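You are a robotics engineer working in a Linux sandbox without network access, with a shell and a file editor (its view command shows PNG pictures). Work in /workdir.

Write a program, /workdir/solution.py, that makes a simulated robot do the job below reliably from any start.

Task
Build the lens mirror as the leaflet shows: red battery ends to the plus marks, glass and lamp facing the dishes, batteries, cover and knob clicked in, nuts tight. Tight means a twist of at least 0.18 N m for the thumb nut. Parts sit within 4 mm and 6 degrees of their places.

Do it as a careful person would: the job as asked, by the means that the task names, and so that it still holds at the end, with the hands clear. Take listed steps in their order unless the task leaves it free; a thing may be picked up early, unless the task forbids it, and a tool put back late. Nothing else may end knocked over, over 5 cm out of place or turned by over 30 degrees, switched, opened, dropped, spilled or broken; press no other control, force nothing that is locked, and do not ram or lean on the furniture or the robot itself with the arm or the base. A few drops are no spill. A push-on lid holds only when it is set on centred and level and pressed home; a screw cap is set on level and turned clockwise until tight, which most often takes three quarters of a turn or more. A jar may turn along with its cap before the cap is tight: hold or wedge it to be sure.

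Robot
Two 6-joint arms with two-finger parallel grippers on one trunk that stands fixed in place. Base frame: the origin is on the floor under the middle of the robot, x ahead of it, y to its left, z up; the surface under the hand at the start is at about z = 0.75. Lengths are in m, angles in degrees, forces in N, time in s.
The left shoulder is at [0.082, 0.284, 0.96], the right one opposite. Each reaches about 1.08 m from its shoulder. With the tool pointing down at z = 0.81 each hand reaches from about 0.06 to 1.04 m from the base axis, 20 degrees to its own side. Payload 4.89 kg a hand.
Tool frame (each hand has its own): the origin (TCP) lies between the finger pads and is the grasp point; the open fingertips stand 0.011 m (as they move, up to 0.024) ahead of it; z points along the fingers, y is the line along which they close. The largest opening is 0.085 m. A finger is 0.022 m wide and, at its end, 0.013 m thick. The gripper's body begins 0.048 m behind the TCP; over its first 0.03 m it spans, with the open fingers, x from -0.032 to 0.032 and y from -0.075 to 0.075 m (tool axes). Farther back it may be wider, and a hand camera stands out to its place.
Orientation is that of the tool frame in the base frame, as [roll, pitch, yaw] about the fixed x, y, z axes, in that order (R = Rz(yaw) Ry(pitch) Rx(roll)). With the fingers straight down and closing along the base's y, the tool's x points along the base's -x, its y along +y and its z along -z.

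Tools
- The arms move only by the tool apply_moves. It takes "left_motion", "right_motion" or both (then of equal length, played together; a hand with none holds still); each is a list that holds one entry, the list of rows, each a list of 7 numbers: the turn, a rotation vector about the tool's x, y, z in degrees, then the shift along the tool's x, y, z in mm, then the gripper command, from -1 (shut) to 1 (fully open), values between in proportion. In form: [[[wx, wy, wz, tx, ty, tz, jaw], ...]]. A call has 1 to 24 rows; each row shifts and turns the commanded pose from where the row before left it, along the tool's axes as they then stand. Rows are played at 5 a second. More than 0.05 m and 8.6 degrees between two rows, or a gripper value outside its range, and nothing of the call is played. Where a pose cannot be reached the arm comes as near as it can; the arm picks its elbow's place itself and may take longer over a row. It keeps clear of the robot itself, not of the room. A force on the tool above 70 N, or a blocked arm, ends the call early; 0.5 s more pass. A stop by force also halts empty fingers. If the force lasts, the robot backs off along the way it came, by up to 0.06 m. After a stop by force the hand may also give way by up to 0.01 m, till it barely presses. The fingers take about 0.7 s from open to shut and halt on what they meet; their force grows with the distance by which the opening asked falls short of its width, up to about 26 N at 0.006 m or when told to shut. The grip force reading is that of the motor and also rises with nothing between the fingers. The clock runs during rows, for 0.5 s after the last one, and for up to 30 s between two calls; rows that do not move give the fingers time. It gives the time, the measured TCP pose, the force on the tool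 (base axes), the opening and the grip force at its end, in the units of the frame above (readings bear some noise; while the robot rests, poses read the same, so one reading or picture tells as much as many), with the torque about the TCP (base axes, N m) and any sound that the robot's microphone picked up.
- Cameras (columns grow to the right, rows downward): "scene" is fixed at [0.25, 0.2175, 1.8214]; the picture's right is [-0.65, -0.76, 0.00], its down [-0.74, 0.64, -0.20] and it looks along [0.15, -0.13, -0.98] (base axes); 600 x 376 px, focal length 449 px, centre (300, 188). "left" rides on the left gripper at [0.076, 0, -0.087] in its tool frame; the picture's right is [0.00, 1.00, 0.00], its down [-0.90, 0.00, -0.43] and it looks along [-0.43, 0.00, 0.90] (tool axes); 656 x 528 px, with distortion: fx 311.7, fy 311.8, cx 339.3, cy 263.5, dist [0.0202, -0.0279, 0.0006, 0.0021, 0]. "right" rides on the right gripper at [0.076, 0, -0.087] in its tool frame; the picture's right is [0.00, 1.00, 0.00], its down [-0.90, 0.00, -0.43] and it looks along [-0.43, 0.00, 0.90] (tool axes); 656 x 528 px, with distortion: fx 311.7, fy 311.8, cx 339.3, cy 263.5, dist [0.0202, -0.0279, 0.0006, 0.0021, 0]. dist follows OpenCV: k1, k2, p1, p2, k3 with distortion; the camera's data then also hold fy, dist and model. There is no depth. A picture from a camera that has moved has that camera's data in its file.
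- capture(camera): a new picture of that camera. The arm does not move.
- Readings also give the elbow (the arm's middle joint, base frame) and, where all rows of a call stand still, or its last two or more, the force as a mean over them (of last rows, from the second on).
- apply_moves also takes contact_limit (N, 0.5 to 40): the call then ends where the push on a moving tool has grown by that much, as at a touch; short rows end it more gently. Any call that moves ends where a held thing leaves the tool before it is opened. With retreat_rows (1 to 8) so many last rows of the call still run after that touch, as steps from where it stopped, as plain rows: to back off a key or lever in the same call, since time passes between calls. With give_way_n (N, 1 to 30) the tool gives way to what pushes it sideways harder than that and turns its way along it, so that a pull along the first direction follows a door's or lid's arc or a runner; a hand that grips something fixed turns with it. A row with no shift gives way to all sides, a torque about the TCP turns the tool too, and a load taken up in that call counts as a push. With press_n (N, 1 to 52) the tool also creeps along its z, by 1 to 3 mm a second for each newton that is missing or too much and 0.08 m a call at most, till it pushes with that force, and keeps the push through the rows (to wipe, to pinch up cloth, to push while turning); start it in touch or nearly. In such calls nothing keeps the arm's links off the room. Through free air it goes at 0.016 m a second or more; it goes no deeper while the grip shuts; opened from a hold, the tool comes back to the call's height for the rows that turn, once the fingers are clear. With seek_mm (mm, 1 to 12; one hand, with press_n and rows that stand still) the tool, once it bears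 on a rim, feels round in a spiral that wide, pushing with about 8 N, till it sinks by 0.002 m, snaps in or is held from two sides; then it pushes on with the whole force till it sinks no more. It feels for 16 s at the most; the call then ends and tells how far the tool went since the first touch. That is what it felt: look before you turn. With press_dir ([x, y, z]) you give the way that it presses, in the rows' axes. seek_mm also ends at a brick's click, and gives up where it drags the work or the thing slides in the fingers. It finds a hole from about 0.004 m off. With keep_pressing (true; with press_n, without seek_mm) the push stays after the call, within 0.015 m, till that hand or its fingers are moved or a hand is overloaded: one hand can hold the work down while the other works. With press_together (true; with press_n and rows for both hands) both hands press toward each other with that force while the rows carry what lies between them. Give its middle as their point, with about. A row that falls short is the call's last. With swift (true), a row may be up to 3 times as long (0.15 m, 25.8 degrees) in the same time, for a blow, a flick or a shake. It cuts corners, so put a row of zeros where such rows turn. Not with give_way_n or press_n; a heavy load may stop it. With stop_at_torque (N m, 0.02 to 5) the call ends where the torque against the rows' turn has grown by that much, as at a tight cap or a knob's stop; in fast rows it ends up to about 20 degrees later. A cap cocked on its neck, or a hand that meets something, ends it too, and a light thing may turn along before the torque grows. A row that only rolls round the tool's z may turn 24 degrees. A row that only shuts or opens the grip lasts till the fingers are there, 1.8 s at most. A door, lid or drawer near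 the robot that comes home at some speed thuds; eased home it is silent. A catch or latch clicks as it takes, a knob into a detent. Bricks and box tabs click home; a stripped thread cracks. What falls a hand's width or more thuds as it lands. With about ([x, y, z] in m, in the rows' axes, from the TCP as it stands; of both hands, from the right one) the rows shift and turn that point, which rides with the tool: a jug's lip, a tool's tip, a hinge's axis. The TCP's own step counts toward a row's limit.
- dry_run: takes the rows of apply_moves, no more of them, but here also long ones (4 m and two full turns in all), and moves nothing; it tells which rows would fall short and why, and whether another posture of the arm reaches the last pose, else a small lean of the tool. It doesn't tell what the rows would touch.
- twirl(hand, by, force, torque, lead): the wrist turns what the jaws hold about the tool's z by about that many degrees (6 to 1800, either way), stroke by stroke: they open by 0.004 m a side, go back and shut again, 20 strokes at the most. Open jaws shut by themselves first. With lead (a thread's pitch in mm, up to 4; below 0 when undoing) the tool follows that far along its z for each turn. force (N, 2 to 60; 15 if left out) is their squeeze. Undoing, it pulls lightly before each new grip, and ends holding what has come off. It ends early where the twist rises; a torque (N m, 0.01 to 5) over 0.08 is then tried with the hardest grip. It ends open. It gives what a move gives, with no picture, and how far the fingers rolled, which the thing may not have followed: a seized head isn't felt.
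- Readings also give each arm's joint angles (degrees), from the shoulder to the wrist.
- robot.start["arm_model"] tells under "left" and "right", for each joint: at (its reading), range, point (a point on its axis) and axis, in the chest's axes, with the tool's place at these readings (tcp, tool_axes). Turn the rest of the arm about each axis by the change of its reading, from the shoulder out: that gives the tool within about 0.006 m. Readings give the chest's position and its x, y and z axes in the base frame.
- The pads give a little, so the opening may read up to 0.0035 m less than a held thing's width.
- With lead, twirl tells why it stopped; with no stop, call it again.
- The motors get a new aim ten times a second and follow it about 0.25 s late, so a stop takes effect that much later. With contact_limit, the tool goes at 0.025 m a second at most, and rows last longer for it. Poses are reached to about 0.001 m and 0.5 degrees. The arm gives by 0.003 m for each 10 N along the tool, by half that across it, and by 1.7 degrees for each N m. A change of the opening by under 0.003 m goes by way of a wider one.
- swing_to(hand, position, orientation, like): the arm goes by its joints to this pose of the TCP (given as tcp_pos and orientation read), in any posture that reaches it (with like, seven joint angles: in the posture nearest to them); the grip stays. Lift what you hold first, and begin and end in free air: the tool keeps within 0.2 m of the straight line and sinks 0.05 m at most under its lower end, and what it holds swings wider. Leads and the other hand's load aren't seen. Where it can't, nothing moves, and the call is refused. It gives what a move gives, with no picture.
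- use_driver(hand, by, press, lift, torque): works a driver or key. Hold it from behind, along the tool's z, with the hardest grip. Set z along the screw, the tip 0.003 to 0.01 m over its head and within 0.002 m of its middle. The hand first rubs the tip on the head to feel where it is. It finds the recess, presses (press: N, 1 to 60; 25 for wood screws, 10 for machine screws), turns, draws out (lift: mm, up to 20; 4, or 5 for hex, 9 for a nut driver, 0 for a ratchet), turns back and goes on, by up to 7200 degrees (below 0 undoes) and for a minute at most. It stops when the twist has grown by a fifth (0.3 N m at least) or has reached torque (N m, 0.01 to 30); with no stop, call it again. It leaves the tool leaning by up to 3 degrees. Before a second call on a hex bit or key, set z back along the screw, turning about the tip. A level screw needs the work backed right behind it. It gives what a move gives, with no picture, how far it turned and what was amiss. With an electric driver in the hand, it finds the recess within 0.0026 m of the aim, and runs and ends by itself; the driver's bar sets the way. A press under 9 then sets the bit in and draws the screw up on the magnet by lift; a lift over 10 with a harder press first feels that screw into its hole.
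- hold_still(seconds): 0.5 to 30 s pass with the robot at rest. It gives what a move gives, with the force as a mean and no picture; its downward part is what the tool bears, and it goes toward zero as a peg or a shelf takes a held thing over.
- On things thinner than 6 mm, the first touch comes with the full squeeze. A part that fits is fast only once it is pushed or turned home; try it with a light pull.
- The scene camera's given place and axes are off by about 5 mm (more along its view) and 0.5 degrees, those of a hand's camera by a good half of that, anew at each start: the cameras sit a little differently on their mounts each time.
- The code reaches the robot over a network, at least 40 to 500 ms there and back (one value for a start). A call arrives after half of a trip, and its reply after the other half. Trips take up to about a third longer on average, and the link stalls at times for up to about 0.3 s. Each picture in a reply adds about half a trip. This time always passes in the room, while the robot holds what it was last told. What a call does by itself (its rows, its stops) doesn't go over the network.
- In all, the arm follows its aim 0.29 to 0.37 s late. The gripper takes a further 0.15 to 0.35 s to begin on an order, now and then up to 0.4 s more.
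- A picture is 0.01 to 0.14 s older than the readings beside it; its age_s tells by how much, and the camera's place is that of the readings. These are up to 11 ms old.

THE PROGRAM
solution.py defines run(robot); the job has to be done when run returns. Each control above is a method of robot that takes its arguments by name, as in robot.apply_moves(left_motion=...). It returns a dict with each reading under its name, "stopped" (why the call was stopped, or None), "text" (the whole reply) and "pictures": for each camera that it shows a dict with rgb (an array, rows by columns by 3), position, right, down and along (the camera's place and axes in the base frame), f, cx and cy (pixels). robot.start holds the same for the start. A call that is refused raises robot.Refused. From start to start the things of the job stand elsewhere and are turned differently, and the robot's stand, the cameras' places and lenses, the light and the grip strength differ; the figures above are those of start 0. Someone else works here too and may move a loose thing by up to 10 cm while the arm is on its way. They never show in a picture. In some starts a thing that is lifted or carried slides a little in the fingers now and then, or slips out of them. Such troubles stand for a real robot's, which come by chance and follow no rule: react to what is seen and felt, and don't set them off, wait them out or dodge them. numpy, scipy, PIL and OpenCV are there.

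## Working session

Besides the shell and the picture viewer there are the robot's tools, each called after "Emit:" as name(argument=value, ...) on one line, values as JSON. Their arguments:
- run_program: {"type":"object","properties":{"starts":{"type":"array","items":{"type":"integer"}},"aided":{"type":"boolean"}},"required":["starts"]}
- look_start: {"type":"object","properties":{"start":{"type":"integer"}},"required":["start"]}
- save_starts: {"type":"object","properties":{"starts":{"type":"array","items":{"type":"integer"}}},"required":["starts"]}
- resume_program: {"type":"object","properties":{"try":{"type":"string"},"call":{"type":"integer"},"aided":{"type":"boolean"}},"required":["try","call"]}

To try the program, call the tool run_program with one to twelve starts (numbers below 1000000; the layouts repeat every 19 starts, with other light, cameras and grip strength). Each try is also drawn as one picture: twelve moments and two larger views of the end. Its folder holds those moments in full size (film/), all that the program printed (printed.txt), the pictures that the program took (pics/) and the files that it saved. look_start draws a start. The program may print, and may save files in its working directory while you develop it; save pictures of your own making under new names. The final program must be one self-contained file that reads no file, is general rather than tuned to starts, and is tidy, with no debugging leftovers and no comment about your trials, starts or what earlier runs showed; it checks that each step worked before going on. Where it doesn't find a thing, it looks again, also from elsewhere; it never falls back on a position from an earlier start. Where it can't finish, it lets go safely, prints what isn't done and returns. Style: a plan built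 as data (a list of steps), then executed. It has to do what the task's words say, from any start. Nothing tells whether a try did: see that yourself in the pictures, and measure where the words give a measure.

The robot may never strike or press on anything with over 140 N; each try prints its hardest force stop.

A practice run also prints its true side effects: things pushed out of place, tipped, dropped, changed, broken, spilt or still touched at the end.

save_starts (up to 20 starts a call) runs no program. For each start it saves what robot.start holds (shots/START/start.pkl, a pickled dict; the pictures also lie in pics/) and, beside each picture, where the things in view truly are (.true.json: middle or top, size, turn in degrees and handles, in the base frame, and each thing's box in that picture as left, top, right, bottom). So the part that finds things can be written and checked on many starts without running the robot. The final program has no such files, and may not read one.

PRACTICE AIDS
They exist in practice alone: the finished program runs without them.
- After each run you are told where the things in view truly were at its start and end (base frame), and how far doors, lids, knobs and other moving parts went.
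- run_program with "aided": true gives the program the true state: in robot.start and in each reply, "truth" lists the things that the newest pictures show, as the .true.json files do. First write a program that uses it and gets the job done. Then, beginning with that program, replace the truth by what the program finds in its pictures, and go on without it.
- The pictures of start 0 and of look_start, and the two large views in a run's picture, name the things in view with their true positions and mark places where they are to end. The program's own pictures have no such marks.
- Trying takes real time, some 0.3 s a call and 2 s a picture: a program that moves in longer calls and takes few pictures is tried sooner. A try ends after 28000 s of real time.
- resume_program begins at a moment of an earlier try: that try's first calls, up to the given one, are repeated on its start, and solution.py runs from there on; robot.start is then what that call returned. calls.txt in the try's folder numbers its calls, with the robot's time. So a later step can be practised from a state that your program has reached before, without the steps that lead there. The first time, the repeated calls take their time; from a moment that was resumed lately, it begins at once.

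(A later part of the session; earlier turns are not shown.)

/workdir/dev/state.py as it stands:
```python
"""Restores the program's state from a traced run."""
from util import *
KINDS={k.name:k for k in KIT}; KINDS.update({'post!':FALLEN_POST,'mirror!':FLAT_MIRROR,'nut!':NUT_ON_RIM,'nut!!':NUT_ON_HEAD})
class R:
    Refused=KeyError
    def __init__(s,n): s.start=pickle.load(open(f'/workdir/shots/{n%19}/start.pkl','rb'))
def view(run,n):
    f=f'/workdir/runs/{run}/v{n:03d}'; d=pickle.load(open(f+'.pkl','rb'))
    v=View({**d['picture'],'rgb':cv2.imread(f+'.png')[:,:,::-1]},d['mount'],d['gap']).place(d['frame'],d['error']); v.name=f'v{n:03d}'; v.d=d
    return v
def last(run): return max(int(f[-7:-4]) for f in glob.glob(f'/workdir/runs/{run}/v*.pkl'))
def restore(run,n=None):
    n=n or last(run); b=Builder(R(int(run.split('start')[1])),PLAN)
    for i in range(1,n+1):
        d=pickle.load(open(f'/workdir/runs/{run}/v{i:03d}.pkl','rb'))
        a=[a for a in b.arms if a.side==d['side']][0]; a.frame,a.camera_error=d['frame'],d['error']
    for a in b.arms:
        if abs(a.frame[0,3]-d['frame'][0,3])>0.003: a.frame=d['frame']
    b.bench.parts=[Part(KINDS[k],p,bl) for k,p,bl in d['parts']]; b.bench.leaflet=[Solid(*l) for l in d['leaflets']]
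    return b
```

```bash
cd /workdir; sed -n 360,700p src/g_build.py; cat dev/trace.py dev/build.py
```

```text
        one_finger_under = abs(arm.pose[2, 1]) > 0.4
        if one_finger_under:
            arm.feel(arm.pose @ shift(z=-30 * MM), 12, 5 * MM)
        arm.rise(max(part.kind.corners(part.pose)[:, 2].max() + 40 * MM - arm.pose[2, 3], 20 * MM))
        return part

    def put_down(self, righting=False):
        """Sets the held part down where there is room round it, or into a rack. Returns the part."""
        arm, part = self.grasp.arm, self.grasp.part
        racked = self.bench.goes_in_rack(part, righting)
        depth = (28 if racked else 10) * MM
        spots = self.bench.free_spots(part, righting) if righting else self.bench.handy_spots(self.arms, part)
        spot = self.hold_over(spots, depth)
        arm.lower(depth + 3 * MM, 3, 2 * MM)
        if racked and self.height_over(spot) > 5 * MM:
            arm.press(8, seek_mm=4)
        return self.let_go(10 * MM)

    def lay_aside(self):
        arm = self.grasp.arm
        for part in self.inspect(arm, [self.put_down()]):
            self.bench.lose(part)

    def stand_up(self):
        """Sets a fallen part down the right way up, and looks how it stands. The fingers tell a post's sides apart."""
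        arm, (kind, stance) = self.grasp.arm, self.grasp.part.kind.righted
        roll = turn('z', 90 if kind is POST and arm.gap > 18.9 * MM else 0)
        part = self.put_down(righting=True)
        part.kind, part.pose = kind, part.pose @ inverse(stance) @ roll
        views = self.look_closely(arm, [part], 3)
        self.bench.lose(part)
        self.take_stock(views)

    def recover(self):
        """After trouble: puts down a part that is still held, or notes one that has fallen."""
        if self.grasp and self.grasp.firm():
            try:
                self.lay_aside()
            except Trouble as trouble:
                print(f'  {trouble}')
        if self.grasp and self.grasp.firm():
            self.grasp.arm.lower(0.25, 3, 3 * MM)
            self.bench.lose(self.let_go())
        if self.grasp:
            grasp, self.grasp = self.grasp, None
            grasp.part.pose = grasp.arm.pose @ inverse(grasp.hold)
            self.bench.lose(grasp.part)
            grasp.arm.set_opening(grasp.let_go)
            grasp.arm.rise(30 * MM)


# ---------------------------------------------------------------------------------------------------------------
# Building
# ---------------------------------------------------------------------------------------------------------------

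STUD_TIP = np.array([0, 4, 187]) * MM
NUT_PITCH, NUT_TORQUE, LEAST_NUT_TORQUE, LAST_STROKE = 1.0 * MM, 0.3, 0.2, 60
TRIES = 7


@dataclass(eq=False)
class Step:
    """A step of the leaflet: a part of a kind goes into its seat, in the foot's frame.

    put: the way in which the held part is put there.
    entry: how high over the seat (mm) the part first meets what guides it.
    push: the force (N) that presses it home; none for a part that only has to be let down.
    clicks: whether it clicks in.
    slack: how high over the seat (mm) it may come to rest in the fingers and still count as in.
    release: how high over the seat (mm) the fingers let go of it.
    on_posts: whether its seat goes with the tops of the posts.
    fasten: what is done to it once the fingers have let go.
    """
    name: str
    kind: Kind
    seat: np.ndarray
    put: Callable
    entry: float
    push: float = 0.0
    clicks: bool = False
    slack: float = 2.0
    release: float = 0.0
    on_posts: bool = False
    fasten: Callable = None

    def met_by(self, part, lift=0.0, most_miss=4.0, most_angle=6.0):
        """Whether a part is near enough (mm, degrees) to this seat, or to a height (mm) over it."""
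        kind = self.kind
        axes = [2] if kind.twins is SPINS else [0] if kind.rolls else [0, 2]
        angle = min(max(angle_between(part.pose[:3, axis], (self.seat @ twin)[:3, axis]) for axis in axes)
                    for twin in kind.twins)
        miss = np.linalg.norm(part.middle() - Part(kind, raised(self.seat, lift * MM)).middle())
        return part.kind is kind and miss < most_miss * MM and angle < most_angle

    def begun_by(self, part):
        """Whether a part that nobody has put there lies in this seat, and at most has to be made fast."""
        return self.met_by(part, 3, 6, 15) if self.fasten else self.met_by(part) and not self.clicks


class Builder(Handler):
    """Carries out the steps of a plan. `placed` holds the part that has been put in for each of them so far."""

    def __init__(self, robot, plan):
        super().__init__(robot)
        self.plan, self.placed, self.done = plan, {}, []
        self.worker = self.arms[0]

    def posts(self):
        return [part for part in self.placed.values() if part.kind is POST]

    def seats(self, step, height=0.0):
        """The poses in which a part is right for a step, or a height (mm) over them."""
        seat = step.seat
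        if step.on_posts:
            studs = sorted((carry(post.pose, STUD_TIP) for post in self.posts()), key=lambda stud: stud[1])
            middle = studs[int(seat[1, 3] > 0)] if step.kind is NUT else np.mean(studs, 0)
            across = studs[1] - studs[0]
            seat = at((*middle[:2], seat[2, 3]), turned(np.arctan2(-across[0], across[1]) * UP) @ seat)
        return [raised(seat, height * MM) @ twin for twin in step.kind.twins]

    # -- Putting the held part in ------------------------------------------------------------------------------

    def lay_on(self, step):
        """For a battery: it is laid on its clips."""
        hover = (step.entry + 3) * MM
        self.hold_over(self.seats(step), hover, step.release * MM)
        self.worker.lower(hover - 4 * MM, 3, 2 * MM)
        self.check_held()

    def push_in(self, step):
        """Lowers the part into its seat and presses it home; where it bears on a rim, it feels for the way in."""
        arm, hover = self.worker, (step.entry + 3) * MM
        seat = self.hold_over(self.seats(step, step.release), hover)

        def home():
            return self.height_over(seat) < step.slack * MM and (not step.clicks or 'snap' in arm.sounds)

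        for _ in range(3):
            arm.sounds = ''
            if not arm.lower(9 * MM, 2.5, 1 * MM) and hover > 7 * MM:
                arm.lower(self.height_over(seat) + 2 * MM, 4, 2 * MM)
            self.check_held()
            if step.push or self.height_over(seat) < hover - 9 * MM:
                arm.press(step.push or 5)
            if step.push and not home():
                arm.press(step.push, seek_mm=3)
            self.check_held()
            if home():
                return
            arm.rise(hover + 2 * MM - self.height_over(seat))
            self.line_up(seat, hover)
        raise Trouble(f'the {step.kind.name} does not go in')

    def stand_in(self, step):
        """For a part that has play in its seat: it is set straight once it is in."""
        self.push_in(step)
        upright = step.seat @ self.grasp.hold
        self.worker.go_to(at((*upright[:2, 3], self.worker.pose[2, 3]), upright), rest=2)

    # -- Making it fast ----------------------------------------------------------------------------------------

    def reach_over(self, tools, opening):
        """Brings the working hand, or else the other, over the roomiest of some poses. Returns that pose."""
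        obstacles = self.bench.obstacles()
        for arm in sorted(self.arms, key=lambda arm: arm is not self.worker):
            options = (([self.bench.burden(arm, raised(tool, 25 * MM), opening, obstacles)], tool) for tool in tools)
            for tool in cheapest_first(options):
                arm.set_opening(opening)
                if self.travel(arm, raised(tool, 25 * MM), tool):
                    self.worker = arm
                    return tool
        raise Trouble('the fingers have no room')

    def press_in(self, step, part):
        """Presses a battery into its clips with the shut fingers."""
        part.pose = raised(step.seat, 5 * MM)
        top = raised(step.seat, 7 * MM + tip_reach(0.0))
        tool = self.reach_over([top @ turn('z', yaw) @ POINTING_DOWN for yaw in (90, -90)], 0.0)
        arm = self.worker
        arm.sounds = ''
        arm.settle(raised(tool, 18 * MM))
        arm.lower(20 * MM, 6, 2 * MM)
        arm.press(step.push)
        if 'snap' not in arm.sounds:
            arm.press(2 * step.push)
        height = (arm.pose - tool)[2, 3]
        arm.rise(30 * MM)
        if 'snap' not in arm.sounds and height > 1.5 * MM:
            self.take_back(step)
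            raise Trouble('the battery did not click in')
        part.pose = step.seat

    def centre_on(self, nut, back=0):
        """Sets the open fingers round a nut, turned back by an angle, where a picture shows it: the posts have play."""
        arm, grip = self.worker, NUT.grips[0]
        found = self.refit(nut, [arm.capture()], (4, 4, 0.3, 1, 1, 0), (10, 6, 3, 2, 1.5))
        if found.share > 0.4:
            nut.pose = at(found.pose[:3, 3], np.eye(4))
        middle = raised(nut.pose, grip.tips * MM + tip_reach(grip.width * MM))
        tool = middle @ turn('z', heading(arm.pose @ POINTING_DOWN) + back) @ POINTING_DOWN
        arm.go_to(at((*tool[:2, 3], arm.pose[2, 3]), tool))
        if distance(arm.pose, tool) > 5 * MM and arm.feel(tool, 6, 3 * MM) and distance(arm.pose, tool) > 3 * MM:
            arm.rise(30 * MM)
            raise Trouble('the fingers met something on their way to the nut')
        arm.settle(tool)

    def screw_down(self, step, nut):
        """Turns a nut down its stud, and then on with the hardest grip until it is felt to be tight."""
        nut.pose = at(nut.pose[:3, 3], np.eye(4))
        top, opening = raised(nut.pose, tip_reach(NUT.grips[0].width * MM)), (NUT.grips[0].width + 12) * MM
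        self.reach_over([top @ spin @ POINTING_DOWN for spin in SPINS], opening)
        arm, twist = self.worker, 0.0
        for _ in range(12):
            self.centre_on(nut)
            rolled, stopped = arm.twirl(720, NUT_PITCH, NUT_TORQUE)
            nut.pose = raised(nut.pose, -min(NUT_PITCH * rolled / 360, (nut.pose - step.seat)[2, 3]))
            if stopped:
                arm.set_opening(opening)
                cramped = arm.joints_for(arm.pose @ turn('z', LAST_STROKE), arm.joints) is None
                self.centre_on(nut, LAST_STROKE * cramped)
                arm.set_opening(0.0)
                twist = arm.wring(LAST_STROKE, NUT_TORQUE)
                arm.set_opening(opening)
                break
        arm.rise(30 * MM)
        if twist < LEAST_NUT_TORQUE:
            raise Trouble('the nut does not get tight')

    # -- Following the plan ------------------------------------------------------------------------------------

    def take_back(self, step):
        """Counts the part of a step as loose again, and as lying nobody knows quite where."""
        self.bench.lose(self.placed.pop(step))

    def check(self, step):
        """Looks whether the part of a step sits right, and how the posts stand by now."""
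        part = self.placed[step]
        posts = [post for post in self.posts() if post is not part]
        if part in self.inspect(self.worker, [part] + posts):
            self.take_back(step)
            raise Trouble(f'the {part.kind.name} is not to be seen in its seat')
        if not step.met_by(part):
            if not (step.clicks or step.kind is NUT):
                self.placed.pop(step).built = False
            raise Trouble(f'the {part.kind.name} does not sit right')

    def find_for(self, kind):
        """Finds the loose parts of a kind. One that has slipped into an empty seat counts as put there."""
        steps = [step for step in self.plan if step.kind is kind and step not in self.placed]
        self.bench.seats = {kind: [self.seats(step, 3 if step.fasten else 0)[0] for step in steps]}
        for part, step in itertools.product(self.locate(kind), steps):
            if step.begun_by(part):
                self.placed[step], part.built = part, True

    def carry_out(self, step):
        """One attempt at a step; a part that is in its seat already stays there."""
        if step not in self.placed:
            self.find_for(step.kind)
        if step not in self.placed:
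            self.fetch(step.kind, self.seats(step, step.release))
            self.worker = self.grasp.arm
            step.put(self, step)
            self.placed[step] = self.grasp.part
            self.grasp.part.built = True
            self.let_go()
        if step.fasten:
            step.fasten(self, step, self.placed[step])
        self.check(step)

    def follow_plan(self):
        """Carries out the steps in their order, as far as it can."""
        for step in self.plan:
            for _ in range(TRIES):
                try:
                    self.carry_out(step)
                    break
                except Trouble as trouble:
                    print(f'  {step.name}: {trouble}')
                    self.recover()
                    if isinstance(trouble, Missing):
                        return
            else:
                return
            self.done.append(step)
            print(f'done: {step.name}')

    def review(self):
        """Looks over the whole mirror once more. A step whose part is seen out of place no longer counts as done."""
        steps = [step for step in self.done if step.kind is not BATTERY]
        unclear = self.inspect(self.worker, [self.placed[step] for step in steps]) if steps else []
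        for step in steps:
            if self.placed[step] not in unclear and not step.met_by(self.placed[step]):
                self.done.remove(step)

    def stand_back(self):
        """Puts down whatever is still held, and takes both hands out of the way."""
        for action in (self.recover, *(functools.partial(self.park, arm) for arm in self.arms)):
            try:
                action()
            except Trouble as trouble:
                print(trouble)


def battery_step(name, y):
    return Step(name, BATTERY, place(35, y, -12.5), Builder.lay_on, 20, push=12, release=18.5, fasten=Builder.press_in)


def nut_step(name, y):
    return Step(name, NUT, place(-4, y, 163.2), Builder.push_in, 5, push=5, release=6, on_posts=True,
                fasten=Builder.screw_down)


PLAN = [
    battery_step('middle battery', 0),
    battery_step('left battery', 22),
    battery_step('right battery', -22),
    Step('battery cover', COVER, place(35, 0, -2), Builder.push_in, 2.5, push=14, clicks=True, slack=5),
    Step('dimmer knob', KNOB, place(-42, 0, 8.3), Builder.push_in, 9.5, push=14, clicks=True, slack=5),
    Step('blue dish', BLUE_DISH, place(-42, 48, 2.2), Builder.push_in, 6, push=6),
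    Step('green dish', GREEN_DISH, place(-42, -48, 2.2), Builder.push_in, 6, push=6),
    Step('right post', POST, place(-4, -72, -20, 180), Builder.stand_in, 20, push=8),
    Step('left post', POST, place(-4, 72, -20), Builder.stand_in, 20, push=8),
    Step('mirror', MIRROR, place(-4, 0, 75.3), Builder.stand_in, 78, slack=8, on_posts=True),
    Step('lamp bar', BAR, place(-4, 0, 149.2), Builder.stand_in, 25, on_posts=True),
    nut_step('right nut', -76),
    nut_step('left nut', 76),
]


def run(robot):
    builder = Builder(robot, PLAN)
    try:
        builder.get_bearings()
        builder.follow_plan()
        builder.review()
    except Trouble as trouble:
        print(trouble)
    builder.stand_back()
    left = [step.name for step in PLAN if step not in builder.done]
    print(f'not done: {", ".join(left)}' if left else 'the lens mirror is built')


# ===== development trace (not part of the final program) =====
import pickle as _pk, time as _time, traceback as _tb
_LOG = open('trace.txt', 'w'); _N = {'pic': 0, 'call': 0, 'clock': 0, 'step': 'start'}; _B = {}
_NAMES = {'battery': 'battery', 'cover': 'battery cover', 'knob': 'dimmer knob', 'blue dish': 'lens dish', 'green dish': 'lens dish',
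          'post': 'grooved post', 'mirror': 'round mirror', 'lamp bar': 'lamp bar', 'nut': 'thumb nut'}
def _log(*a):
    print(f"[{_N['call']} {_N['clock']:.0f}]", *a, file=_LOG); _LOG.flush()
def _kn(k): return k.name + '!' * bool(k.righted) + '!' * (k is NUT_ON_HEAD)
def _show(p):
    return f"{np.round(p[:3,3]*1e3,1).tolist()} {np.round(Rotation.from_matrix(p[:3,:3]).as_euler('xyz',degrees=True),1).tolist()}".replace(', ', ',')
def _true(part):
    T = _N.get('truth') or []; f = _N.get('foot')
    c = part.kind.corners(); m = carry(part.pose, (c.min(0) + c.max(0)) / 2)
    T = [t for t in T if t['name'] == _NAMES[part.kind.name]]
    if not T or f is None: return ''
    t = min(T, key=lambda t: np.linalg.norm(np.array(t['centre']) - f - m))
    return f"est-true {np.round((m - np.array(t['centre']) + f) * 1e3, 1).tolist()} tilt {t['tilt']} yaw {t['yaw']}"
class _Proxy:
    def __init__(s, r): s.r = r; s.start = r.start; s.Refused = r.Refused
    def __getattr__(s, name):
        def call(**kw):
            _N['call'] += 1
            r = getattr(s.r, name)(**kw)
            if r.get('truth'):
                _N['truth'] = r['truth']
                for t in r['truth']:
                    if t['name'] == 'mirror foot' and 'foot' not in _N: _N['foot'] = np.array(t['centre']) + [0.0004, 0.0004, 0.0085]
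            if name == 'capture':
                _N['pic'] += 1; _N['reply'] = r; return r
            if name == 'dry_run':
                if 'fall short' in r['text']: _log('   DRY', r['text'][:160])
                return r
            _N['clock'] = r.get('clock', 0)
            side = kw.get('hand') or [k for k in kw if k.endswith('_motion')][0][:-7]
            keep = [l.replace("the force on the tool changed by as much as was asked; the commanded pose now lies on the row's line, as far along as the tool got", 'TOUCH')[:170]
                    for l in r['text'].split('\n') if not l.startswith(('left_', 'right_', 'chest', 'clock')) and 'joints allow' not in l]
            opts = {k: v for k, v in kw.items() if not k.endswith('_motion') and k != 'press_dir'}
            arm = [a for a in _B['b'].arms if a.side == side][0]
            z = carry(arm.frame, np.array(r[side + '_tcp_pos']) + arm.offset)
            _log('   .', side[0], name[:5], len(kw.get(side + '_motion', [[]])[0]), opts or '', np.round(z * 1e3, 1).tolist(), r[side + '_orientation'], 'f', r[side + '_ft_force'], 'tz', r[side + '_ft_torque'][2], *(['top', round(_N.pop('top'))] if 'top' in _N else []), 'gap', r[side + '_finger_gap'], keep or '')
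            if name == 'twirl' and 'keys' not in _N: _N['keys'] = 1; _log({k: v for k, v in r.items() if not k.startswith(('left_', 'right_', 'chest', 'text', 'truth'))})
            return r
        return call
def _wrap(cls, name, after=None, before=None):
    f = getattr(cls, name)
    def g(self, *a, **k):
        if before: before(self, *a, **k)
        t = _time.process_time(); r = f(self, *a, **k)
        if after: after(self, r, _time.process_time() - t, *a, **k)
        return r
    setattr(cls, name, g)
def _captured(arm, view, dt):
    b = _B['b']; n = f"v{_N['pic']:03d}"; view.name = n
    g = b.grasp
    _pk.dump(dict(picture={k: v for k, v in _N['reply']['pictures'][arm.side].items() if k != 'rgb'}, side=arm.side, gap=arm.gap, mount=arm.mount, frame=arm.frame, error=arm.camera_error, step=_N['step'],
                  truth=_N['reply'].get('truth'), foot=_N.get('foot'), parts=[(_kn(p.kind), p.pose, p.built) for p in b.bench.parts], leaflets=[(l.corners, l.faces) for l in b.bench.leaflet],
                  held=g and (b.bench.parts.index(g.part), g.hold)), open(n + '.pkl', 'wb'))
    cv2.imwrite(n + '.png', view.pixels[:, :, ::-1]); _log('   pic', n, arm.side, 'drift', round(distance(view.tool, arm.pose) * 1e3, 2))
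_wrap(Arm, 'capture', _captured)
_wrap(Builder, '__init__', before=lambda b, r, p: _B.update(b=b))
_wrap(Builder, 'carry_out', before=lambda b, s: (_N.update(step=s.name), _log('STEP', s.name)))
_wrap(Builder, 'get_bearings', lambda b, r, dt: [_log('CAL', a.side, _show(inverse(a.frame)), _show(a.camera_error)) for a in b.arms] + [_log('LEAF', [(np.round(l.low, 3).tolist(), np.round(l.high, 3).tolist()) for l in b.bench.leaflet])])
_wrap(Builder, 'take_stock', lambda b, r, dt, v: [_log('STOCK', round(dt), len(b.bench.parts))] + [_log('    ', _kn(p.kind), _show(p.pose), _true(p)) for p in b.bench.parts if not p.built])
_wrap(Builder, 'approach', lambda b, r, dt, k, s: _log(' GRASP', r[0].arm.side, r[1], 'part', _show(r[0].part.pose), 'hold', _show(r[0].hold), r[0].opening, round(dt, 1)))
_wrap(Builder, 'refit', lambda b, r, dt, p, v, d, *a, **k: (len(a) > 2 or k) and r.share < 0.6 and (k.get('drop') or a[2:3] not in ((), (0,))) or _log('  FIT', p.kind.name, [x.name for x in v], d[0], r.seen.tolist(), r.matched.tolist(), round(r.share, 2), _show(r.pose), 'moved', _show(at((r.pose - p.pose)[:3, 3], r.pose @ inverse(p.pose))), _true(Part(p.kind, r.pose))))
_wrap(Builder, 'measure_hold', lambda b, r, dt: _log('  HOLD', _show(b.grasp.hold), 'frame', _show(inverse(b.grasp.arm.frame))))
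_wrap(Arm, 'wring', lambda a, r, dt, *x: _log(' WRUNG', round(r, 3)))
_wrap(Builder, 'find_for', lambda b, r, dt, k: _log(' placed', [s.name for s in b.placed if s.kind is k]))
_wrap(Builder, 'review', before=lambda b: _log('STEP review'))
_wrap(Builder, 'pick_up', lambda b, r, dt, g: _log(' LIFTED', g.part.kind.name))
_wrap(Builder, 'height_over', lambda b, r, dt, s: _log('  height', round(r * 1e3, 2)))
_wrap(Builder, 'recover', before=lambda b: 'NoneType: None' in _tb.format_exc() or _log('TROUBLE', _tb.format_exc().strip().split('\n')[-1]))
def _glide(arm, poses, *a, **k):
    g = _B['b'].grasp
    if g and len(poses) > 6: _N['top'] = max(g.part.kind.corners(p @ inverse(g.hold))[:, 2].min() for p in poses) * 1e3
_wrap(Arm, 'glide', before=_glide)
_run = run
def run(robot):
    try: _run(_Proxy(robot))
    except BaseException:
        _log(_tb.format_exc()); raise
    finally: _log('END', 'pics', _N['pic'], 'cpu', round(_time.process_time()))
import glob,sys
src=''.join(open(f).read() for f in sorted(glob.glob('/workdir/src/*.py')))
open('/workdir/dev/lib.py','w').write(src)
if len(sys.argv)>1:
    open('/workdir/solution.py','w').write(src.rstrip('\n')+'\n'+''.join(open(f).read() for f in sys.argv[1:] if f!='final'))
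```

```bash
cd /workdir; for s in 2 6 10 12; do echo "== $s"; cat runs/016_start$s/printed.txt | head -30; done; grep -l "did not reach" runs/016_*/trace.txt; cat dev/practice1.py; cat dev/practice.py
```

```text
== 2
   nut the left hand did not reach its aim
nut recovered
   mirror the mirror sits awkwardly in the fingers
  the mirror sits awkwardly in the fingers
   mirror the mirror sits awkwardly in the fingers
  the mirror sits awkwardly in the fingers
mirror LOST
== 6
nut recovered
   mirror the mirror is not to be made out in the fingers
  the mirror is not to be made out in the fingers
   mirror the mirror is not to be made out in the fingers
  the mirror is not to be made out in the fingers
mirror LOST
== 10
nut recovered
   mirror the mirror is not to be made out in the fingers
  the mirror sits awkwardly in the fingers
   mirror the fingers had no room at the mirror
mirror LOST
== 12
   nut the nut did not come up with the fingers
nut recovered
   mirror the right hand was stopped on its way (stopped in row 16 (right hand): the held thing left the tool; the commanded pose is now the measured one)
   mirror the right hand did not reach its aim
mirror LOST
the right hand did not reach its aim
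runs/016_start12/trace.txt
runs/016_start2/trace.txt
_SEED = 0; _ROUNDS = [(NUT, 120, 30), (MIRROR, 12, 20)]


# ===== practice: parts are dropped on purpose and fetched again =====
def run(robot):
    robot = _Proxy(robot); b = Builder(robot, PLAN); b.get_bearings()
    rng = np.random.default_rng(_SEED + int(abs(b.arms[0].frame[1, 3] * 1e6)) % 1000)
    def again(kind, then):
        for _ in range(2):
            try:
                parts = b.locate(kind); seats = b.bench.free_spots(Part(kind, parts[0].pose)) if not kind.racks else list(kind.racks)
                seats = [s for s in seats if all(distance(s, p.pose) > 0.005 or kind.racks for p in parts)]
                b.fetch(kind, seats); then(); return True
            except Trouble as t:
                print('  ', kind.name, t); b.recover()
                if isinstance(t, Missing): return False
    for kind, height, tilt in _ROUNDS:
        _N['step'] = kind.name; _log('STEP practice', kind.name)
        def drop():
            g = b.grasp; arm = g.arm; o = b.bench.obstacles(g.part)
            spots = [place(x, y, height - 27.5, yaw) for x in (-40, 0) for y in (-180, -220, 150) for yaw in (0, 90, 180, 270)]
            spots = [raised(s, -kind.corners()[:, 2].min()) @ turn('y', tilt) for s in spots]
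            spots.sort(key=lambda s: -b.bench.room(g.part, raised(s, -height * MM)) + 0.003 * rng.random())
            for s in spots:
                if np.isfinite(b.bench.burden(arm, s @ g.hold, g.let_go, o, g.load)) and b.travel(arm, s @ g.hold): break
            else: raise Trouble('nowhere to drop')
            arm.set_opening(g.let_go + 25 * MM); _log('FORCED', kind.name); b.recover()
        if not again(kind, drop): continue
        keep = [p for p in b.bench.loose(kind)]
        for p in keep: p.built = True
        ok = again(kind, b.put_down); print(kind.name, 'recovered' if ok else 'LOST')
        for p in keep: p.built = False
        b.bench.astray.pop(kind, None)
    b.stand_back()
```

```bash
cd /workdir; awk '/FORCED mirror/{f=1} f' runs/016_start12/trace.txt | cut -c1-260 | tail -50; echo; awk '/FORCED mirror/{f=1} f' runs/016_start6/trace.txt | cut -c1-260 | head -70
```

```text
[243 502]      knob [-158.7,-31.4,-25.9] [0.4,4.0,-0.3] est-true [0.6, 0.0, 0.2] tilt 0 yaw 122.0
[243 502]      nut [-125.2,108.6,-23.7] [2.1,-38.9,1.7] est-true [0.4, 1.0, -0.4] tilt 36 yaw 164.0
[243 502]      cover [181.6,136.9,-31.2] [1.7,0.5,80.4] est-true [0.2, 0.3, -0.1] tilt 2 yaw -9.0
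[243 502]      nut [-19.1,-180.2,-20.1] [0.1,-0.0,-0.1] est-true [0.3, 0.2, 0.1] tilt 0 yaw -4.0
[243 502]      mirror! [-60.5,178.2,-9.9] [-0.5,-0.3,6.4] est-true [-0.1, 0.6, -0.4] tilt 90 yaw 7.0
[244 534]    . r apply 1  [-155.4, -439.0, 317.7] [-179.9, 0.2, 179.9] f [0.0, -0.7, 0.6] tz 0.01 gap 0.0328 
[246 538]    . l apply 18  [-153.2, 681.0, 314.2] [-179.8, 0.2, -179.9] f [-0.6, 0.3, 0.1] tz -0.02 gap 0.0851 
[248 544]    . r apply 24  [-143.4, 26.6, 117.1] [179.4, -37.0, -36.8] f [0.0, 0.0, 0.5] tz 0.0 gap 0.0328 
[249 547]    . r apply 13  [-139.1, 169.1, 52.8] [179.3, -48.0, 6.7] f [-0.8, -0.4, 0.5] tz -0.05 gap 0.0328 
[249 547]  GRASP right True part [-60.5,178.2,-9.9] [-0.5,-0.3,6.4] hold [-79.5,0.0,19.8] [180.0,-48.0,-0.0] 0.032799999999999996 1.0
[250 547]    pic v042 right drift 0.4
[250 547]   FIT mirror ['v042'] 2 [286] [168] 0.59 [-61.1,177.8,-9.9] [0.7,0.4,7.1] moved [-0.6,-0.4,-0.0] [1.0,0.8,0.7] est-true [-0.7, 0.2, -0.4] tilt 90 yaw 7.0
[251 549]    . r apply 5  [-139.1, 167.6, 51.0] [-179.0, -47.8, 6.5] f [-0.7, -0.2, 0.0] tz -0.01 gap 0.0328 
[252 550]    . r apply 3  [-139.1, 167.6, 51.0] [-179.0, -47.8, 6.5] f [0.0, -0.5, 0.2] tz 0.0 gap 0.0328 
[253 552]    . r apply 3  [-139.8, 167.0, 49.9] [-179.0, -47.8, 6.5] f [-0.3, -0.8, -0.3] tz 0.02 gap 0.0328 
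[254 553]    . r apply 3  [-138.9, 167.7, 50.9] [-179.0, -47.8, 6.0] f [0.2, -0.5, 0.4] tz -0.02 gap 0.0328 
[255 556]    . r apply 12 {'contact_limit': 6} [-140.6, 168.3, 10.3] [-179.4, -47.4, 6.8] f [-0.2, -0.4, -0.6] tz -0.01 gap 0.0328 
[256 558]    . r apply 3  [-139.9, 167.3, 10.4] [-178.9, -47.8, 6.5] f [0.0, -0.1, -0.2] tz 0.02 gap 0.0328 
[257 559]    . r apply 3  [-139.9, 167.3, 10.5] [-178.9, -47.8, 6.5] f [0.5, 0.0, -0.7] tz -0.02 gap 0.0328 
[258 560]    . r apply 3  [-140.0, 167.5, 10.6] [-178.9, -47.8, 6.0] f [0.2, 0.8, -0.3] tz 0.0 gap 0.0328 
[259 562]    . r apply 3  [-139.9, 167.4, 10.7] [-178.8, -47.1, 5.9] f [0.5, -0.6, 0.6] tz 0.0 gap 0.0328 
[260 563]    . r apply 1  [-139.1, 168.2, 10.6] [-178.8, -47.1, 5.9] f [0.1, -0.7, -0.1] tz -0.01 gap 0.0221 
[261 565]    . r apply 7 {'contact_limit': 12} [-139.8, 169.1, 39.7] [-178.9, -47.4, 6.0] f [0.1, 0.4, -1.8] tz 0.02 gap 0.0221 
[261 565]  LIFTED mirror
[263 571]    . r apply 24  [113.0, -139.8, 124.7] [118.5, 21.2, -34.5] f [0.1, -0.5, -1.4] tz -0.03 top 89 gap 0.0221 
[264 572]    . r apply 5  [116.9, -145.4, 125.0] [117.4, 22.6, -36.0] f [-0.5, 0.2, -0.8] tz 0.02 gap 0.0221 
[265 572]    pic v043 right drift 0.68
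[265 572]   FIT mirror ['v043'] 1.5 [300] [226] 0.75 [96.6,-210.0,79.5] [-90.8,34.9,-89.8] moved [-0.8,0.3,0.8] [-0.2,0.7,0.3] est-true [-0.0, 0.4, -1.0] tilt 145 yaw -90.0
[265 572]   FIT mirror ['v043'] 2.5 [299] [232] 0.78 [96.7,-209.9,79.6] [-90.8,34.8,-89.8] moved [-0.7,0.3,0.9] [-0.2,0.7,0.3] est-true [0.1, 0.5, -0.9] tilt 145 yaw -90.0
[265 572]   HOLD [-79.0,-0.1,20.8] [-178.9,-48.1,-0.6] frame [573.0,-120.2,783.8] [-0.0,0.0,0.0]
[266 575]    . r apply 5  [115.5, -148.3, 109.5] [118.1, 22.2, -36.8] f [-0.1, -0.2, -1.7] tz 0.01 gap 0.0221 
[267 576]    . r apply 3  [116.4, -147.5, 108.9] [118.2, 22.2, -36.3] f [-0.7, 0.6, -1.3] tz -0.01 gap 0.0221 
[268 577]    . r apply 3  [116.4, -147.5, 108.9] [118.2, 22.2, -36.3] f [0.1, -0.2, -1.8] tz 0.01 gap 0.0221 
[269 579]    . r apply 3  [115.3, -147.1, 109.1] [118.1, 22.0, -36.7] f [-0.7, -0.4, -2.7] tz 0.02 gap 0.0221 
[270 579]    pic v044 right drift 0.31
[270 579]   FIT mirror ['v044'] 1.5 [300] [228] 0.76 [94.5,-211.5,63.4] [-89.9,35.0,-90.1] moved [-0.0,0.0,0.0] [-0.0,0.1,0.1] est-true [-0.1, 0.9, -0.1] tilt 145 yaw -90.0
[270 579]   FIT mirror ['v044'] 2.5 [300] [229] 0.76 [94.5,-211.5,63.4] [-89.9,35.0,-90.1] moved [-0.0,0.1,0.1] [-0.0,0.1,0.1] est-true [-0.1, 0.9, -0.1] tilt 145 yaw -90.0
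[270 579]   HOLD [-78.9,-0.2,20.8] [-178.6,-48.1,-0.8] frame [573.0,-120.2,783.8] [-0.0,0.0,0.0]
[271 581]    . r apply 3  [116.0, -147.9, 108.7] [118.1, 22.0, -36.7] f [-0.1, 0.6, -1.3] tz 0.01 gap 0.0221 
[272 582]    . r apply 3  [115.6, -147.2, 109.4] [118.1, 22.0, -36.7] f [-0.7, 0.6, -1.9] tz 0.0 gap 0.0221 
[273 583]    . r apply 3  [115.6, -147.2, 109.5] [118.1, 22.0, -36.7] f [0.9, 0.6, -2.0] tz 0.01 gap 0.0221 
[274 584]    . r apply 3  [115.8, -147.3, 109.0] [118.3, 22.0, -36.2] f [-0.4, -0.2, -2.0] tz -0.02 gap 0.0221 
[275 587]    . r apply 17 {'contact_limit': 3} [115.9, -147.0, 96.1] [118.1, 22.0, -36.2] f [0.5, 0.4, -0.2] tz -0.05 gap 0.0221 ['stopped in row 9 (right hand): TOUCH']
[275 587]   height 15.11
[276 595]    . r apply 6 {'press_n': 8, 'seek_mm': 4} [115.2, -141.2, 89.6] [114.2, 20.3, -40.1] f [-0.1, 1.5, 0.7] tz -0.03 gap 0.0221 ['the right tool went since the first touch: [-0.0006, 0.0053, -0.006]', 'stopped in row 6 (right hand): it sank and bears a
[277 596]    . r apply 1  [115.2, -141.2, 89.6] [114.2, 20.3, -40.1] f [-0.3, 0.1, -0.1] tz -0.01 gap 0.0364 ['heard: thud']
[278 598]    . r apply 8 {'contact_limit': 12} [124.2, -132.7, 94.8] [114.4, 20.2, -40.0] f [0.0, -0.1, 0.1] tz -0.01 gap 0.0364 ['right hand out of reach, approached as far as the arm can: row 5 (row 5: joint 3 at its end (1 is at the shoulder); short by 0.00
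[278 598] TROUBLE <run_path>.OutOfReach: the right hand did not reach its aim
[280 599]    . l apply 1  [-153.3, 681.0, 316.6] [-179.9, 0.2, -179.8] f [0.7, 0.0, 0.2] tz 0.0 gap 0.0851 
[281 601]    . r apply 7 {'contact_limit': 12} [122.5, -134.2, 116.1] [114.6, 20.1, -39.8] f [0.0, -0.3, -0.3] tz 0.05 gap 0.0364 ['right hand out of reach, approached as far as the arm can: row 6 (row 6: joint 3 at its end (1 is at the shoulder); short by 0.0

[145 265] FORCED mirror
[146 267]    . r apply 1  [-16.0, -220.2, 87.2] [-160.1, -0.5, -89.9] f [0.3, -0.3, -0.5] tz 0.01 gap 0.0173 
[147 269]    . r apply 7 {'contact_limit': 12} [-15.6, -219.9, 116.8] [-160.1, -0.5, -89.9] f [0.4, -1.1, 0.3] tz 0.03 gap 0.0173 
[149 272]    . r apply 15  [-20.7, -255.1, 134.3] [-179.8, 0.4, -119.9] f [0.5, 0.4, -0.1] tz 0.01 gap 0.0173 
[150 274]    . r apply 1  [-20.4, -255.1, 134.2] [-180.0, 0.0, -119.9] f [-0.3, -0.1, -0.3] tz -0.02 gap 0.0849 
[151 274]    pic v027 right drift 0.32
[153 279]    . r apply 18  [-33.9, -200.2, 134.1] [179.9, -0.2, 150.0] f [0.9, 1.1, -0.7] tz -0.02 gap 0.0849 
[154 279]    pic v028 right drift 0.19
[156 284]    . r apply 18  [18.9, -185.9, 134.4] [-179.9, 0.0, 60.2] f [-0.4, 0.3, 0.3] tz -0.04 gap 0.0849 
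[157 284]    pic v029 right drift 0.29
[157 284]   FIT post ['v027', 'v028', 'v029'] 2 [0, 0, 0] [0, 0, 0] 0.0 [95.2,254.9,-24.2] [-0.1,0.1,0.2] moved [0.0,0.0,0.0] [-0.0,0.0,0.0] est-true [0.7, 0.4, -0.2] tilt 0 yaw -90.0
[157 284]   FIT post ['v027', 'v028', 'v029'] 2 [0, 0, 0] [0, 0, 0] 0.0 [95.4,184.9,-24.3] [-0.1,-0.0,-0.2] moved [0.0,0.0,0.0] [0.0,0.0,0.0] est-true [0.8, 0.4, -0.3] tilt 0 yaw -90.0
[157 284]   FIT lamp bar ['v027', 'v028', 'v029'] 2 [268, 175, 171] [184, 135, 121] 0.72 [-17.6,-356.4,-26.3] [0.0,1.4,-93.9] moved [-0.1,-0.2,0.7] [-0.4,0.2,0.0] est-true [-0.0, -0.1, 0.2] tilt 0 yaw 176.0
[157 284]   FIT blue dish ['v027', 'v028', 'v029'] 2 [0, 0, 0] [0, 0, 0] 0.0 [-132.4,29.6,-21.8] [-0.7,-11.8,-0.3] moved [0.0,0.0,0.0] [-0.0,0.0,0.0] est-true [0.0, 1.0, 0.6] tilt 11 yaw 93.0
[157 284]   FIT green dish ['v027', 'v028', 'v029'] 2 [0, 0, 0] [0, 0, 0] 0.0 [118.0,105.9,-19.3] [-0.1,0.5,-4.3] moved [0.0,0.0,0.0] [0.0,0.0,-0.0] est-true [0.4, 0.3, 0.1] tilt 0 yaw -144.0
[157 284]   FIT battery ['v027', 'v028', 'v029'] 2 [17, 22, 0] [17, 21, 0] 0.97 [94.1,11.9,-20.8] [0.0,-0.6,-96.1] moved [-1.1,0.3,-0.2] [0.3,-0.0,-0.5] est-true [0.5, 1.3, -0.3] tilt 11 yaw 175.0
[157 284]   FIT battery ['v027', 'v028', 'v029'] 2 [0, 0, 0] [0, 0, 0] 0.0 [28.8,295.0,-20.5] [0.0,0.6,-173.1] moved [0.0,0.0,0.0] [0.0,0.0,-0.0] est-true [1.2, 3.4, 0.0] tilt 25 yaw 97.0
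[157 284]   FIT battery ['v027', 'v028', 'v029'] 2 [0, 0, 0] [0, 0, 0] 0.0 [29.1,360.3,-26.7] [0.0,-0.1,91.2] moved [0.0,0.0,0.0] [-0.0,0.0,0.0] est-true [0.5, -0.3, -0.2] tilt 0 yaw 1.0
[157 284]   FIT knob ['v027', 'v028', 'v029'] 2 [23, 0, 46] [22, 0, 32] 0.78 [128.1,-167.0,-19.9] [-0.1,5.1,1.3] moved [0.3,-0.0,0.0] [0.2,-0.1,-0.0] est-true [0.4, 0.3, 0.2] tilt 0 yaw 5.0
[157 284]   FIT nut ['v027', 'v028', 'v029'] 2 [0, 0, 0] [0, 0, 0] 0.0 [161.8,233.2,-26.2] [-3.1,2.2,-0.4] moved [0.0,0.0,0.0] [0.0,0.0,-0.0] est-true [0.2, 0.6, 0.0] tilt 0 yaw -124.0
[157 284]   FIT cover ['v027', 'v028', 'v029'] 2 [95, 98, 52] [61, 83, 39] 0.75 [148.4,-86.2,-28.3] [1.1,-9.1,172.7] moved [-0.2,-0.0,0.3] [0.5,-0.4,0.0] est-true [1.0, 0.2, -0.3] tilt 9 yaw -97.0
[157 284]   FIT nut ['v027', 'v028', 'v029'] 2 [54, 49, 43] [10, 6, 3] 0.13 [-39.6,-279.9,-20.1] [-0.0,-0.1,0.1] moved [0.2,-0.0,-0.1] [-0.0,-0.0,-0.0] est-true [0.8, 0.5, -0.9] tilt 8 yaw -15.0
[157 284] STOCK 47 12
[157 284]      post [95.2,254.9,-24.2] [-0.1,0.1,0.2] est-true [0.7, 0.4, -0.2] tilt 0 yaw -90.0
[157 284]      post [95.4,184.9,-24.3] [-0.1,-0.0,-0.2] est-true [0.8, 0.4, -0.3] tilt 0 yaw -90.0
[157 284]      lamp bar [-17.6,-356.4,-26.3] [0.0,1.4,-93.9] est-true [-0.0, -0.1, 0.2] tilt 0 yaw 176.0
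[157 284]      blue dish [-132.4,29.6,-21.8] [-0.7,-11.8,-0.3] est-true [0.0, 1.0, 0.6] tilt 11 yaw 93.0
[157 284]      green dish [118.0,105.9,-19.3] [-0.1,0.5,-4.3] est-true [0.4, 0.3, 0.1] tilt 0 yaw -144.0
[157 284]      battery [95.2,11.6,-20.6] [0.0,-0.9,-95.6] est-true [1.6, 1.0, -0.1] tilt 11 yaw 175.0
[157 284]      battery [28.8,295.0,-20.5] [0.0,0.6,-173.1] est-true [1.2, 3.4, 0.0] tilt 25 yaw 97.0
[157 284]      battery [29.1,360.3,-26.7] [0.0,-0.1,91.2] est-true [0.5, -0.3, -0.2] tilt 0 yaw 1.0
[157 284]      knob [127.7,-167.0,-19.9] [-0.4,5.2,1.3] est-true [0.1, 0.4, 0.2] tilt 0 yaw 5.0
[157 284]      nut [161.8,233.2,-26.2] [-3.1,2.2,-0.4] est-true [0.2, 0.6, 0.0] tilt 0 yaw -124.0
[157 284]      cover [148.4,-86.2,-28.3] [1.1,-9.1,172.7] est-true [1.0, 0.2, -0.3] tilt 9 yaw -97.0
[157 284]      mirror! [-52.0,-233.1,-13.5] [2.1,-7.8,-98.3] est-true [0.4, 0.3, -0.0] tilt 92 yaw 82.0
[158 316]    . r apply 1  [18.9, -185.9, 134.4] [-179.9, 0.0, 60.2] f [-0.4, -1.5, -0.3] tz -0.01 gap 0.0332 
[160 319]    . r apply 13  [-63.9, -299.2, 62.7] [177.5, -28.2, 82.7] f [-0.1, 0.3, -0.7] tz -0.03 gap 0.0332 
[160 319]  GRASP right True part [-52.0,-233.1,-13.5] [2.1,-7.8,-98.3] hold [77.5,0.0,21.4] [180.0,-36.0,180.0] 0.032799999999999996 0.1
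[161 319]    pic v030 right drift 0.28
[161 319]   FIT mirror ['v030'] 2 [322] [259] 0.8 [-51.6,-233.1,-13.7] [1.5,-7.7,-98.2] moved [0.4,-0.0,-0.1] [0.2,0.5,-0.0] est-true [0.8, 0.3, -0.2] tilt 92 yaw 82.0
[162 320]    . r apply 3  [-63.8, -301.8, 57.4] [178.3, -28.3, 82.9] f [-0.5, 0.2, -0.3] tz 0.04 gap 0.0332 
[163 322]    . r apply 3  [-63.4, -300.7, 57.5] [178.3, -28.3, 82.9] f [-1.5, 1.2, 0.7] tz 0.02 gap 0.0332 
[164 325]    . r apply 11 {'contact_limit': 6} [-62.4, -305.7, 18.4] [178.3, -28.3, 82.9] f [-0.3, -0.4, -0.1] tz 0.01 gap 0.0332 
[165 326]    . r apply 3  [-62.7, -307.1, 18.8] [178.3, -28.3, 82.9] f [-0.3, 0.0, -0.4] tz -0.01 gap 0.0332 
[166 327]    . r apply 3  [-63.1, -306.1, 17.7] [178.3, -28.3, 82.9] f [-0.2, -0.2, -0.3] tz 0.02 gap 0.0332 
[167 329]    . r apply 3  [-63.1, -306.2, 17.7] [178.2, -28.3, 82.9] f [0.0, -0.3, 0.1] tz 0.04 gap 0.0332 
[168 330]    . r apply 3  [-62.9, -307.1, 18.4] [178.2, -28.3, 82.9] f [0.2, -0.1, -0.4] tz 0.03 gap 0.0332 
[169 331]    . r apply 1  [-63.0, -307.0, 18.3] [178.3, -28.3, 82.4] f [0.0, 0.1, -1.5] tz -0.01 gap 0.0218 
[170 333]    . r apply 7 {'contact_limit': 12} [-63.4, -306.5, 48.2] [178.3, -28.2, 82.4] f [0.1, 0.5, -1.7] tz -0.01 gap 0.0218 
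[170 333]  LIFTED mirror
[172 339]    . r apply 24  [22.9, -205.1, 121.7] [-138.7, 7.8, 166.6] f [0.0, 0.1, -1.0] tz 0.0 top 70 gap 0.0218 
[173 343]    . r apply 16  [72.9, -147.2, 124.1] [-112.2, 27.7, -131.2] f [0.5, -0.1, -1.6] tz 0.02 gap 0.0218 
[174 343]    pic v031 right drift 0.19
[174 343]   FIT mirror ['v031'] 1.5 [327] [56] 0.17 [94.6,-212.0,78.2] [-89.7,-35.1,89.8] moved [-0.4,-0.5,-1.0] [0.3,0.3,-0.2] est-true [-42.0, -13.6, -10.3] tilt 34 yaw -47.0
[174 343]   FIT mirror ['v031'] 2.5 [330] [56] 0.17 [93.3,-209.2,80.7] [-89.8,-34.8,89.8] moved [-1.6,2.3,1.6] [-0.0,0.2,-0.3] est-true [-43.3, -10.8, -7.8] tilt 34 yaw -47.0
[174 343] TROUBLE <run_path>.Trouble: the mirror is not to be made out in the fingers
[176 351]    . r apply 24  [-40.1, -140.8, 24.9] [-179.7, -36.2, -90.2] f [-0.2, 0.3, 0.2] tz -0.05 top 89 gap 0.0218 
[177 353]    . r apply 3  [-40.1, -140.9, 24.8] [-179.7, -36.2, -90.2] f [-0.3, 0.6, -0.6] tz -0.02 gap 0.0218 
[178 353]    pic v032 right drift 0.26
[178 353]   FIT mirror ['v032'] 1.5 [325] [81] 0.25 [-39.8,-219.4,2.9] [-0.2,-0.0,90.2] moved [0.4,0.1,-0.3] [0.2,-0.0,0.3] est-true [0.6, -2.0, 12.4] tilt 90 yaw -89.0
[178 353]   FIT mirror ['v032'] 2.5 [324] [79] 0.24 [-39.7,-219.7,0.2] [-0.2,0.4,90.3] moved [0.5,-0.2,-2.9] [-0.3,-0.0,0.4] est-true [0.7, -2.3, 9.7] tilt 90 yaw -89.0
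[179 356]    . r apply 24 {'contact_limit': 3} [-39.5, -142.1, 0.0] [-179.7, -36.1, -90.2] f [-0.5, 0.5, 0.0] tz 0.0 gap 0.0218 ['stopped in row 11 (right hand): TOUCH']
[180 357]    . r apply 1  [-39.5, -142.1, 0.0] [-179.7, -36.1, -90.2] f [0.4, -0.4, 0.3] tz 0.05 gap 0.0264 
[181 359]    . r apply 6 {'contact_limit': 12} [-39.7, -141.4, 24.9] [-179.6, -36.1, -90.2] f [-1.0, 0.3, -0.5] tz -0.01 gap 0.0264 
[183 363]    . r apply 14  [-58.7, -255.2, 134.4] [179.9, 0.1, -120.0] f [-0.5, -0.5, 0.2] tz 0.01 gap 0.0264 
[184 364]    . r apply 1  [-59.2, -255.3, 134.7] [179.9, 0.1, -120.0] f [0.8, -0.1, -0.6] tz -0.01 gap 0.085 
[185 364]    pic v033 right drift 0.22
[187 369]    . r apply 18  [-5.9, -240.4, 131.9] [179.7, 0.0, -30.1] f [-0.6, -0.6, 0.5] tz 0.01 gap 0.085 
[188 369]    pic v034 right drift 0.13
[190 375]    . r apply 24  [-71.8, -201.2, 134.9] [179.8, 0.0, 152.7] f [0.2, 0.4, 0.4] tz -0.02 gap 0.085 
```

```bash
cd /workdir; cat dev/ed.py; grep -n "FLAT_MIRROR\|righting\|proper is MIRROR\|kind is MIRROR" src/*.py dev/state.py dev/trace.py | cut -c1-170
```

```text
def sub(f,a,b,n=1):
    p='/workdir/src/'+f; s=open(p).read(); assert s.count(a)>=1,(f,a); open(p,'w').write(s.replace(a,b) if n==0 else s.replace(a,b,n))
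def between(f,a,b,new):
    """Replaces from the start of a up to (not including) b."""
    p='/workdir/src/'+f; s=open(p).read(); i=s.index(a); j=s.index(b,i+1) if b else len(s); open(p,'w').write(s[:i]+new+s[j:])
src/b1_parts.py:133:FLAT_MIRROR = Kind('mirror', [(prism(circle(59.4, sides=72), -5.8, 5.8), 'any'),
src/d_search.py:186:             for tilt in ((70, 80, 90) if kind is MIRROR else range(0, 51, 10)) for under in (-33, -28, -12, 0)
src/d_search.py:198:    if kind is MIRROR:
src/d_search.py:210:    if kind.proper is MIRROR:
src/d_search.py:225:        if kind.proper is MIRROR and any(found.share > 0.62 for found in fits):
src/f_bench.py:174:    def goes_in_rack(part, righting):
src/f_bench.py:176:        return part.kind is FLAT_MIRROR if righting else bool(part.kind.racks)
src/f_bench.py:178:    def free_spots(self, part, righting=False):
src/f_bench.py:183:        kind, stance = part.kind.righted if righting else (part.kind, np.eye(4))
src/f_bench.py:185:        if self.goes_in_rack(part, righting):
src/f_bench.py:187:                    for spin in spins for roll in ((35, -35) if righting else (0,))]
src/f_bench.py:201:        aims, rest = self.free_spots(part, righting=True)[::3], copy.copy(self)
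src/g_build.py:6:FALLEN = {POST: FALLEN_POST, MIRROR: FLAT_MIRROR, NUT: NUT_ON_RIM}
src/g_build.py:132:        if part.kind is MIRROR and len(views) == 1:
src/g_build.py:278:            aims = self.bench.free_spots(fallen[0], righting=True) if fallen else seats
src/g_build.py:366:    def put_down(self, righting=False):
src/g_build.py:369:        racked = self.bench.goes_in_rack(part, righting)
src/g_build.py:371:        spots = self.bench.free_spots(part, righting) if righting else self.bench.handy_spots(self.arms, part)
src/g_build.py:387:        part = self.put_down(righting=True)
dev/state.py:3:KINDS={k.name:k for k in KIT}; KINDS.update({'post!':FALLEN_POST,'mirror!':FLAT_MIRROR,'nut!':NUT_ON_RIM,'nut!!':NUT_ON_HEAD})
```

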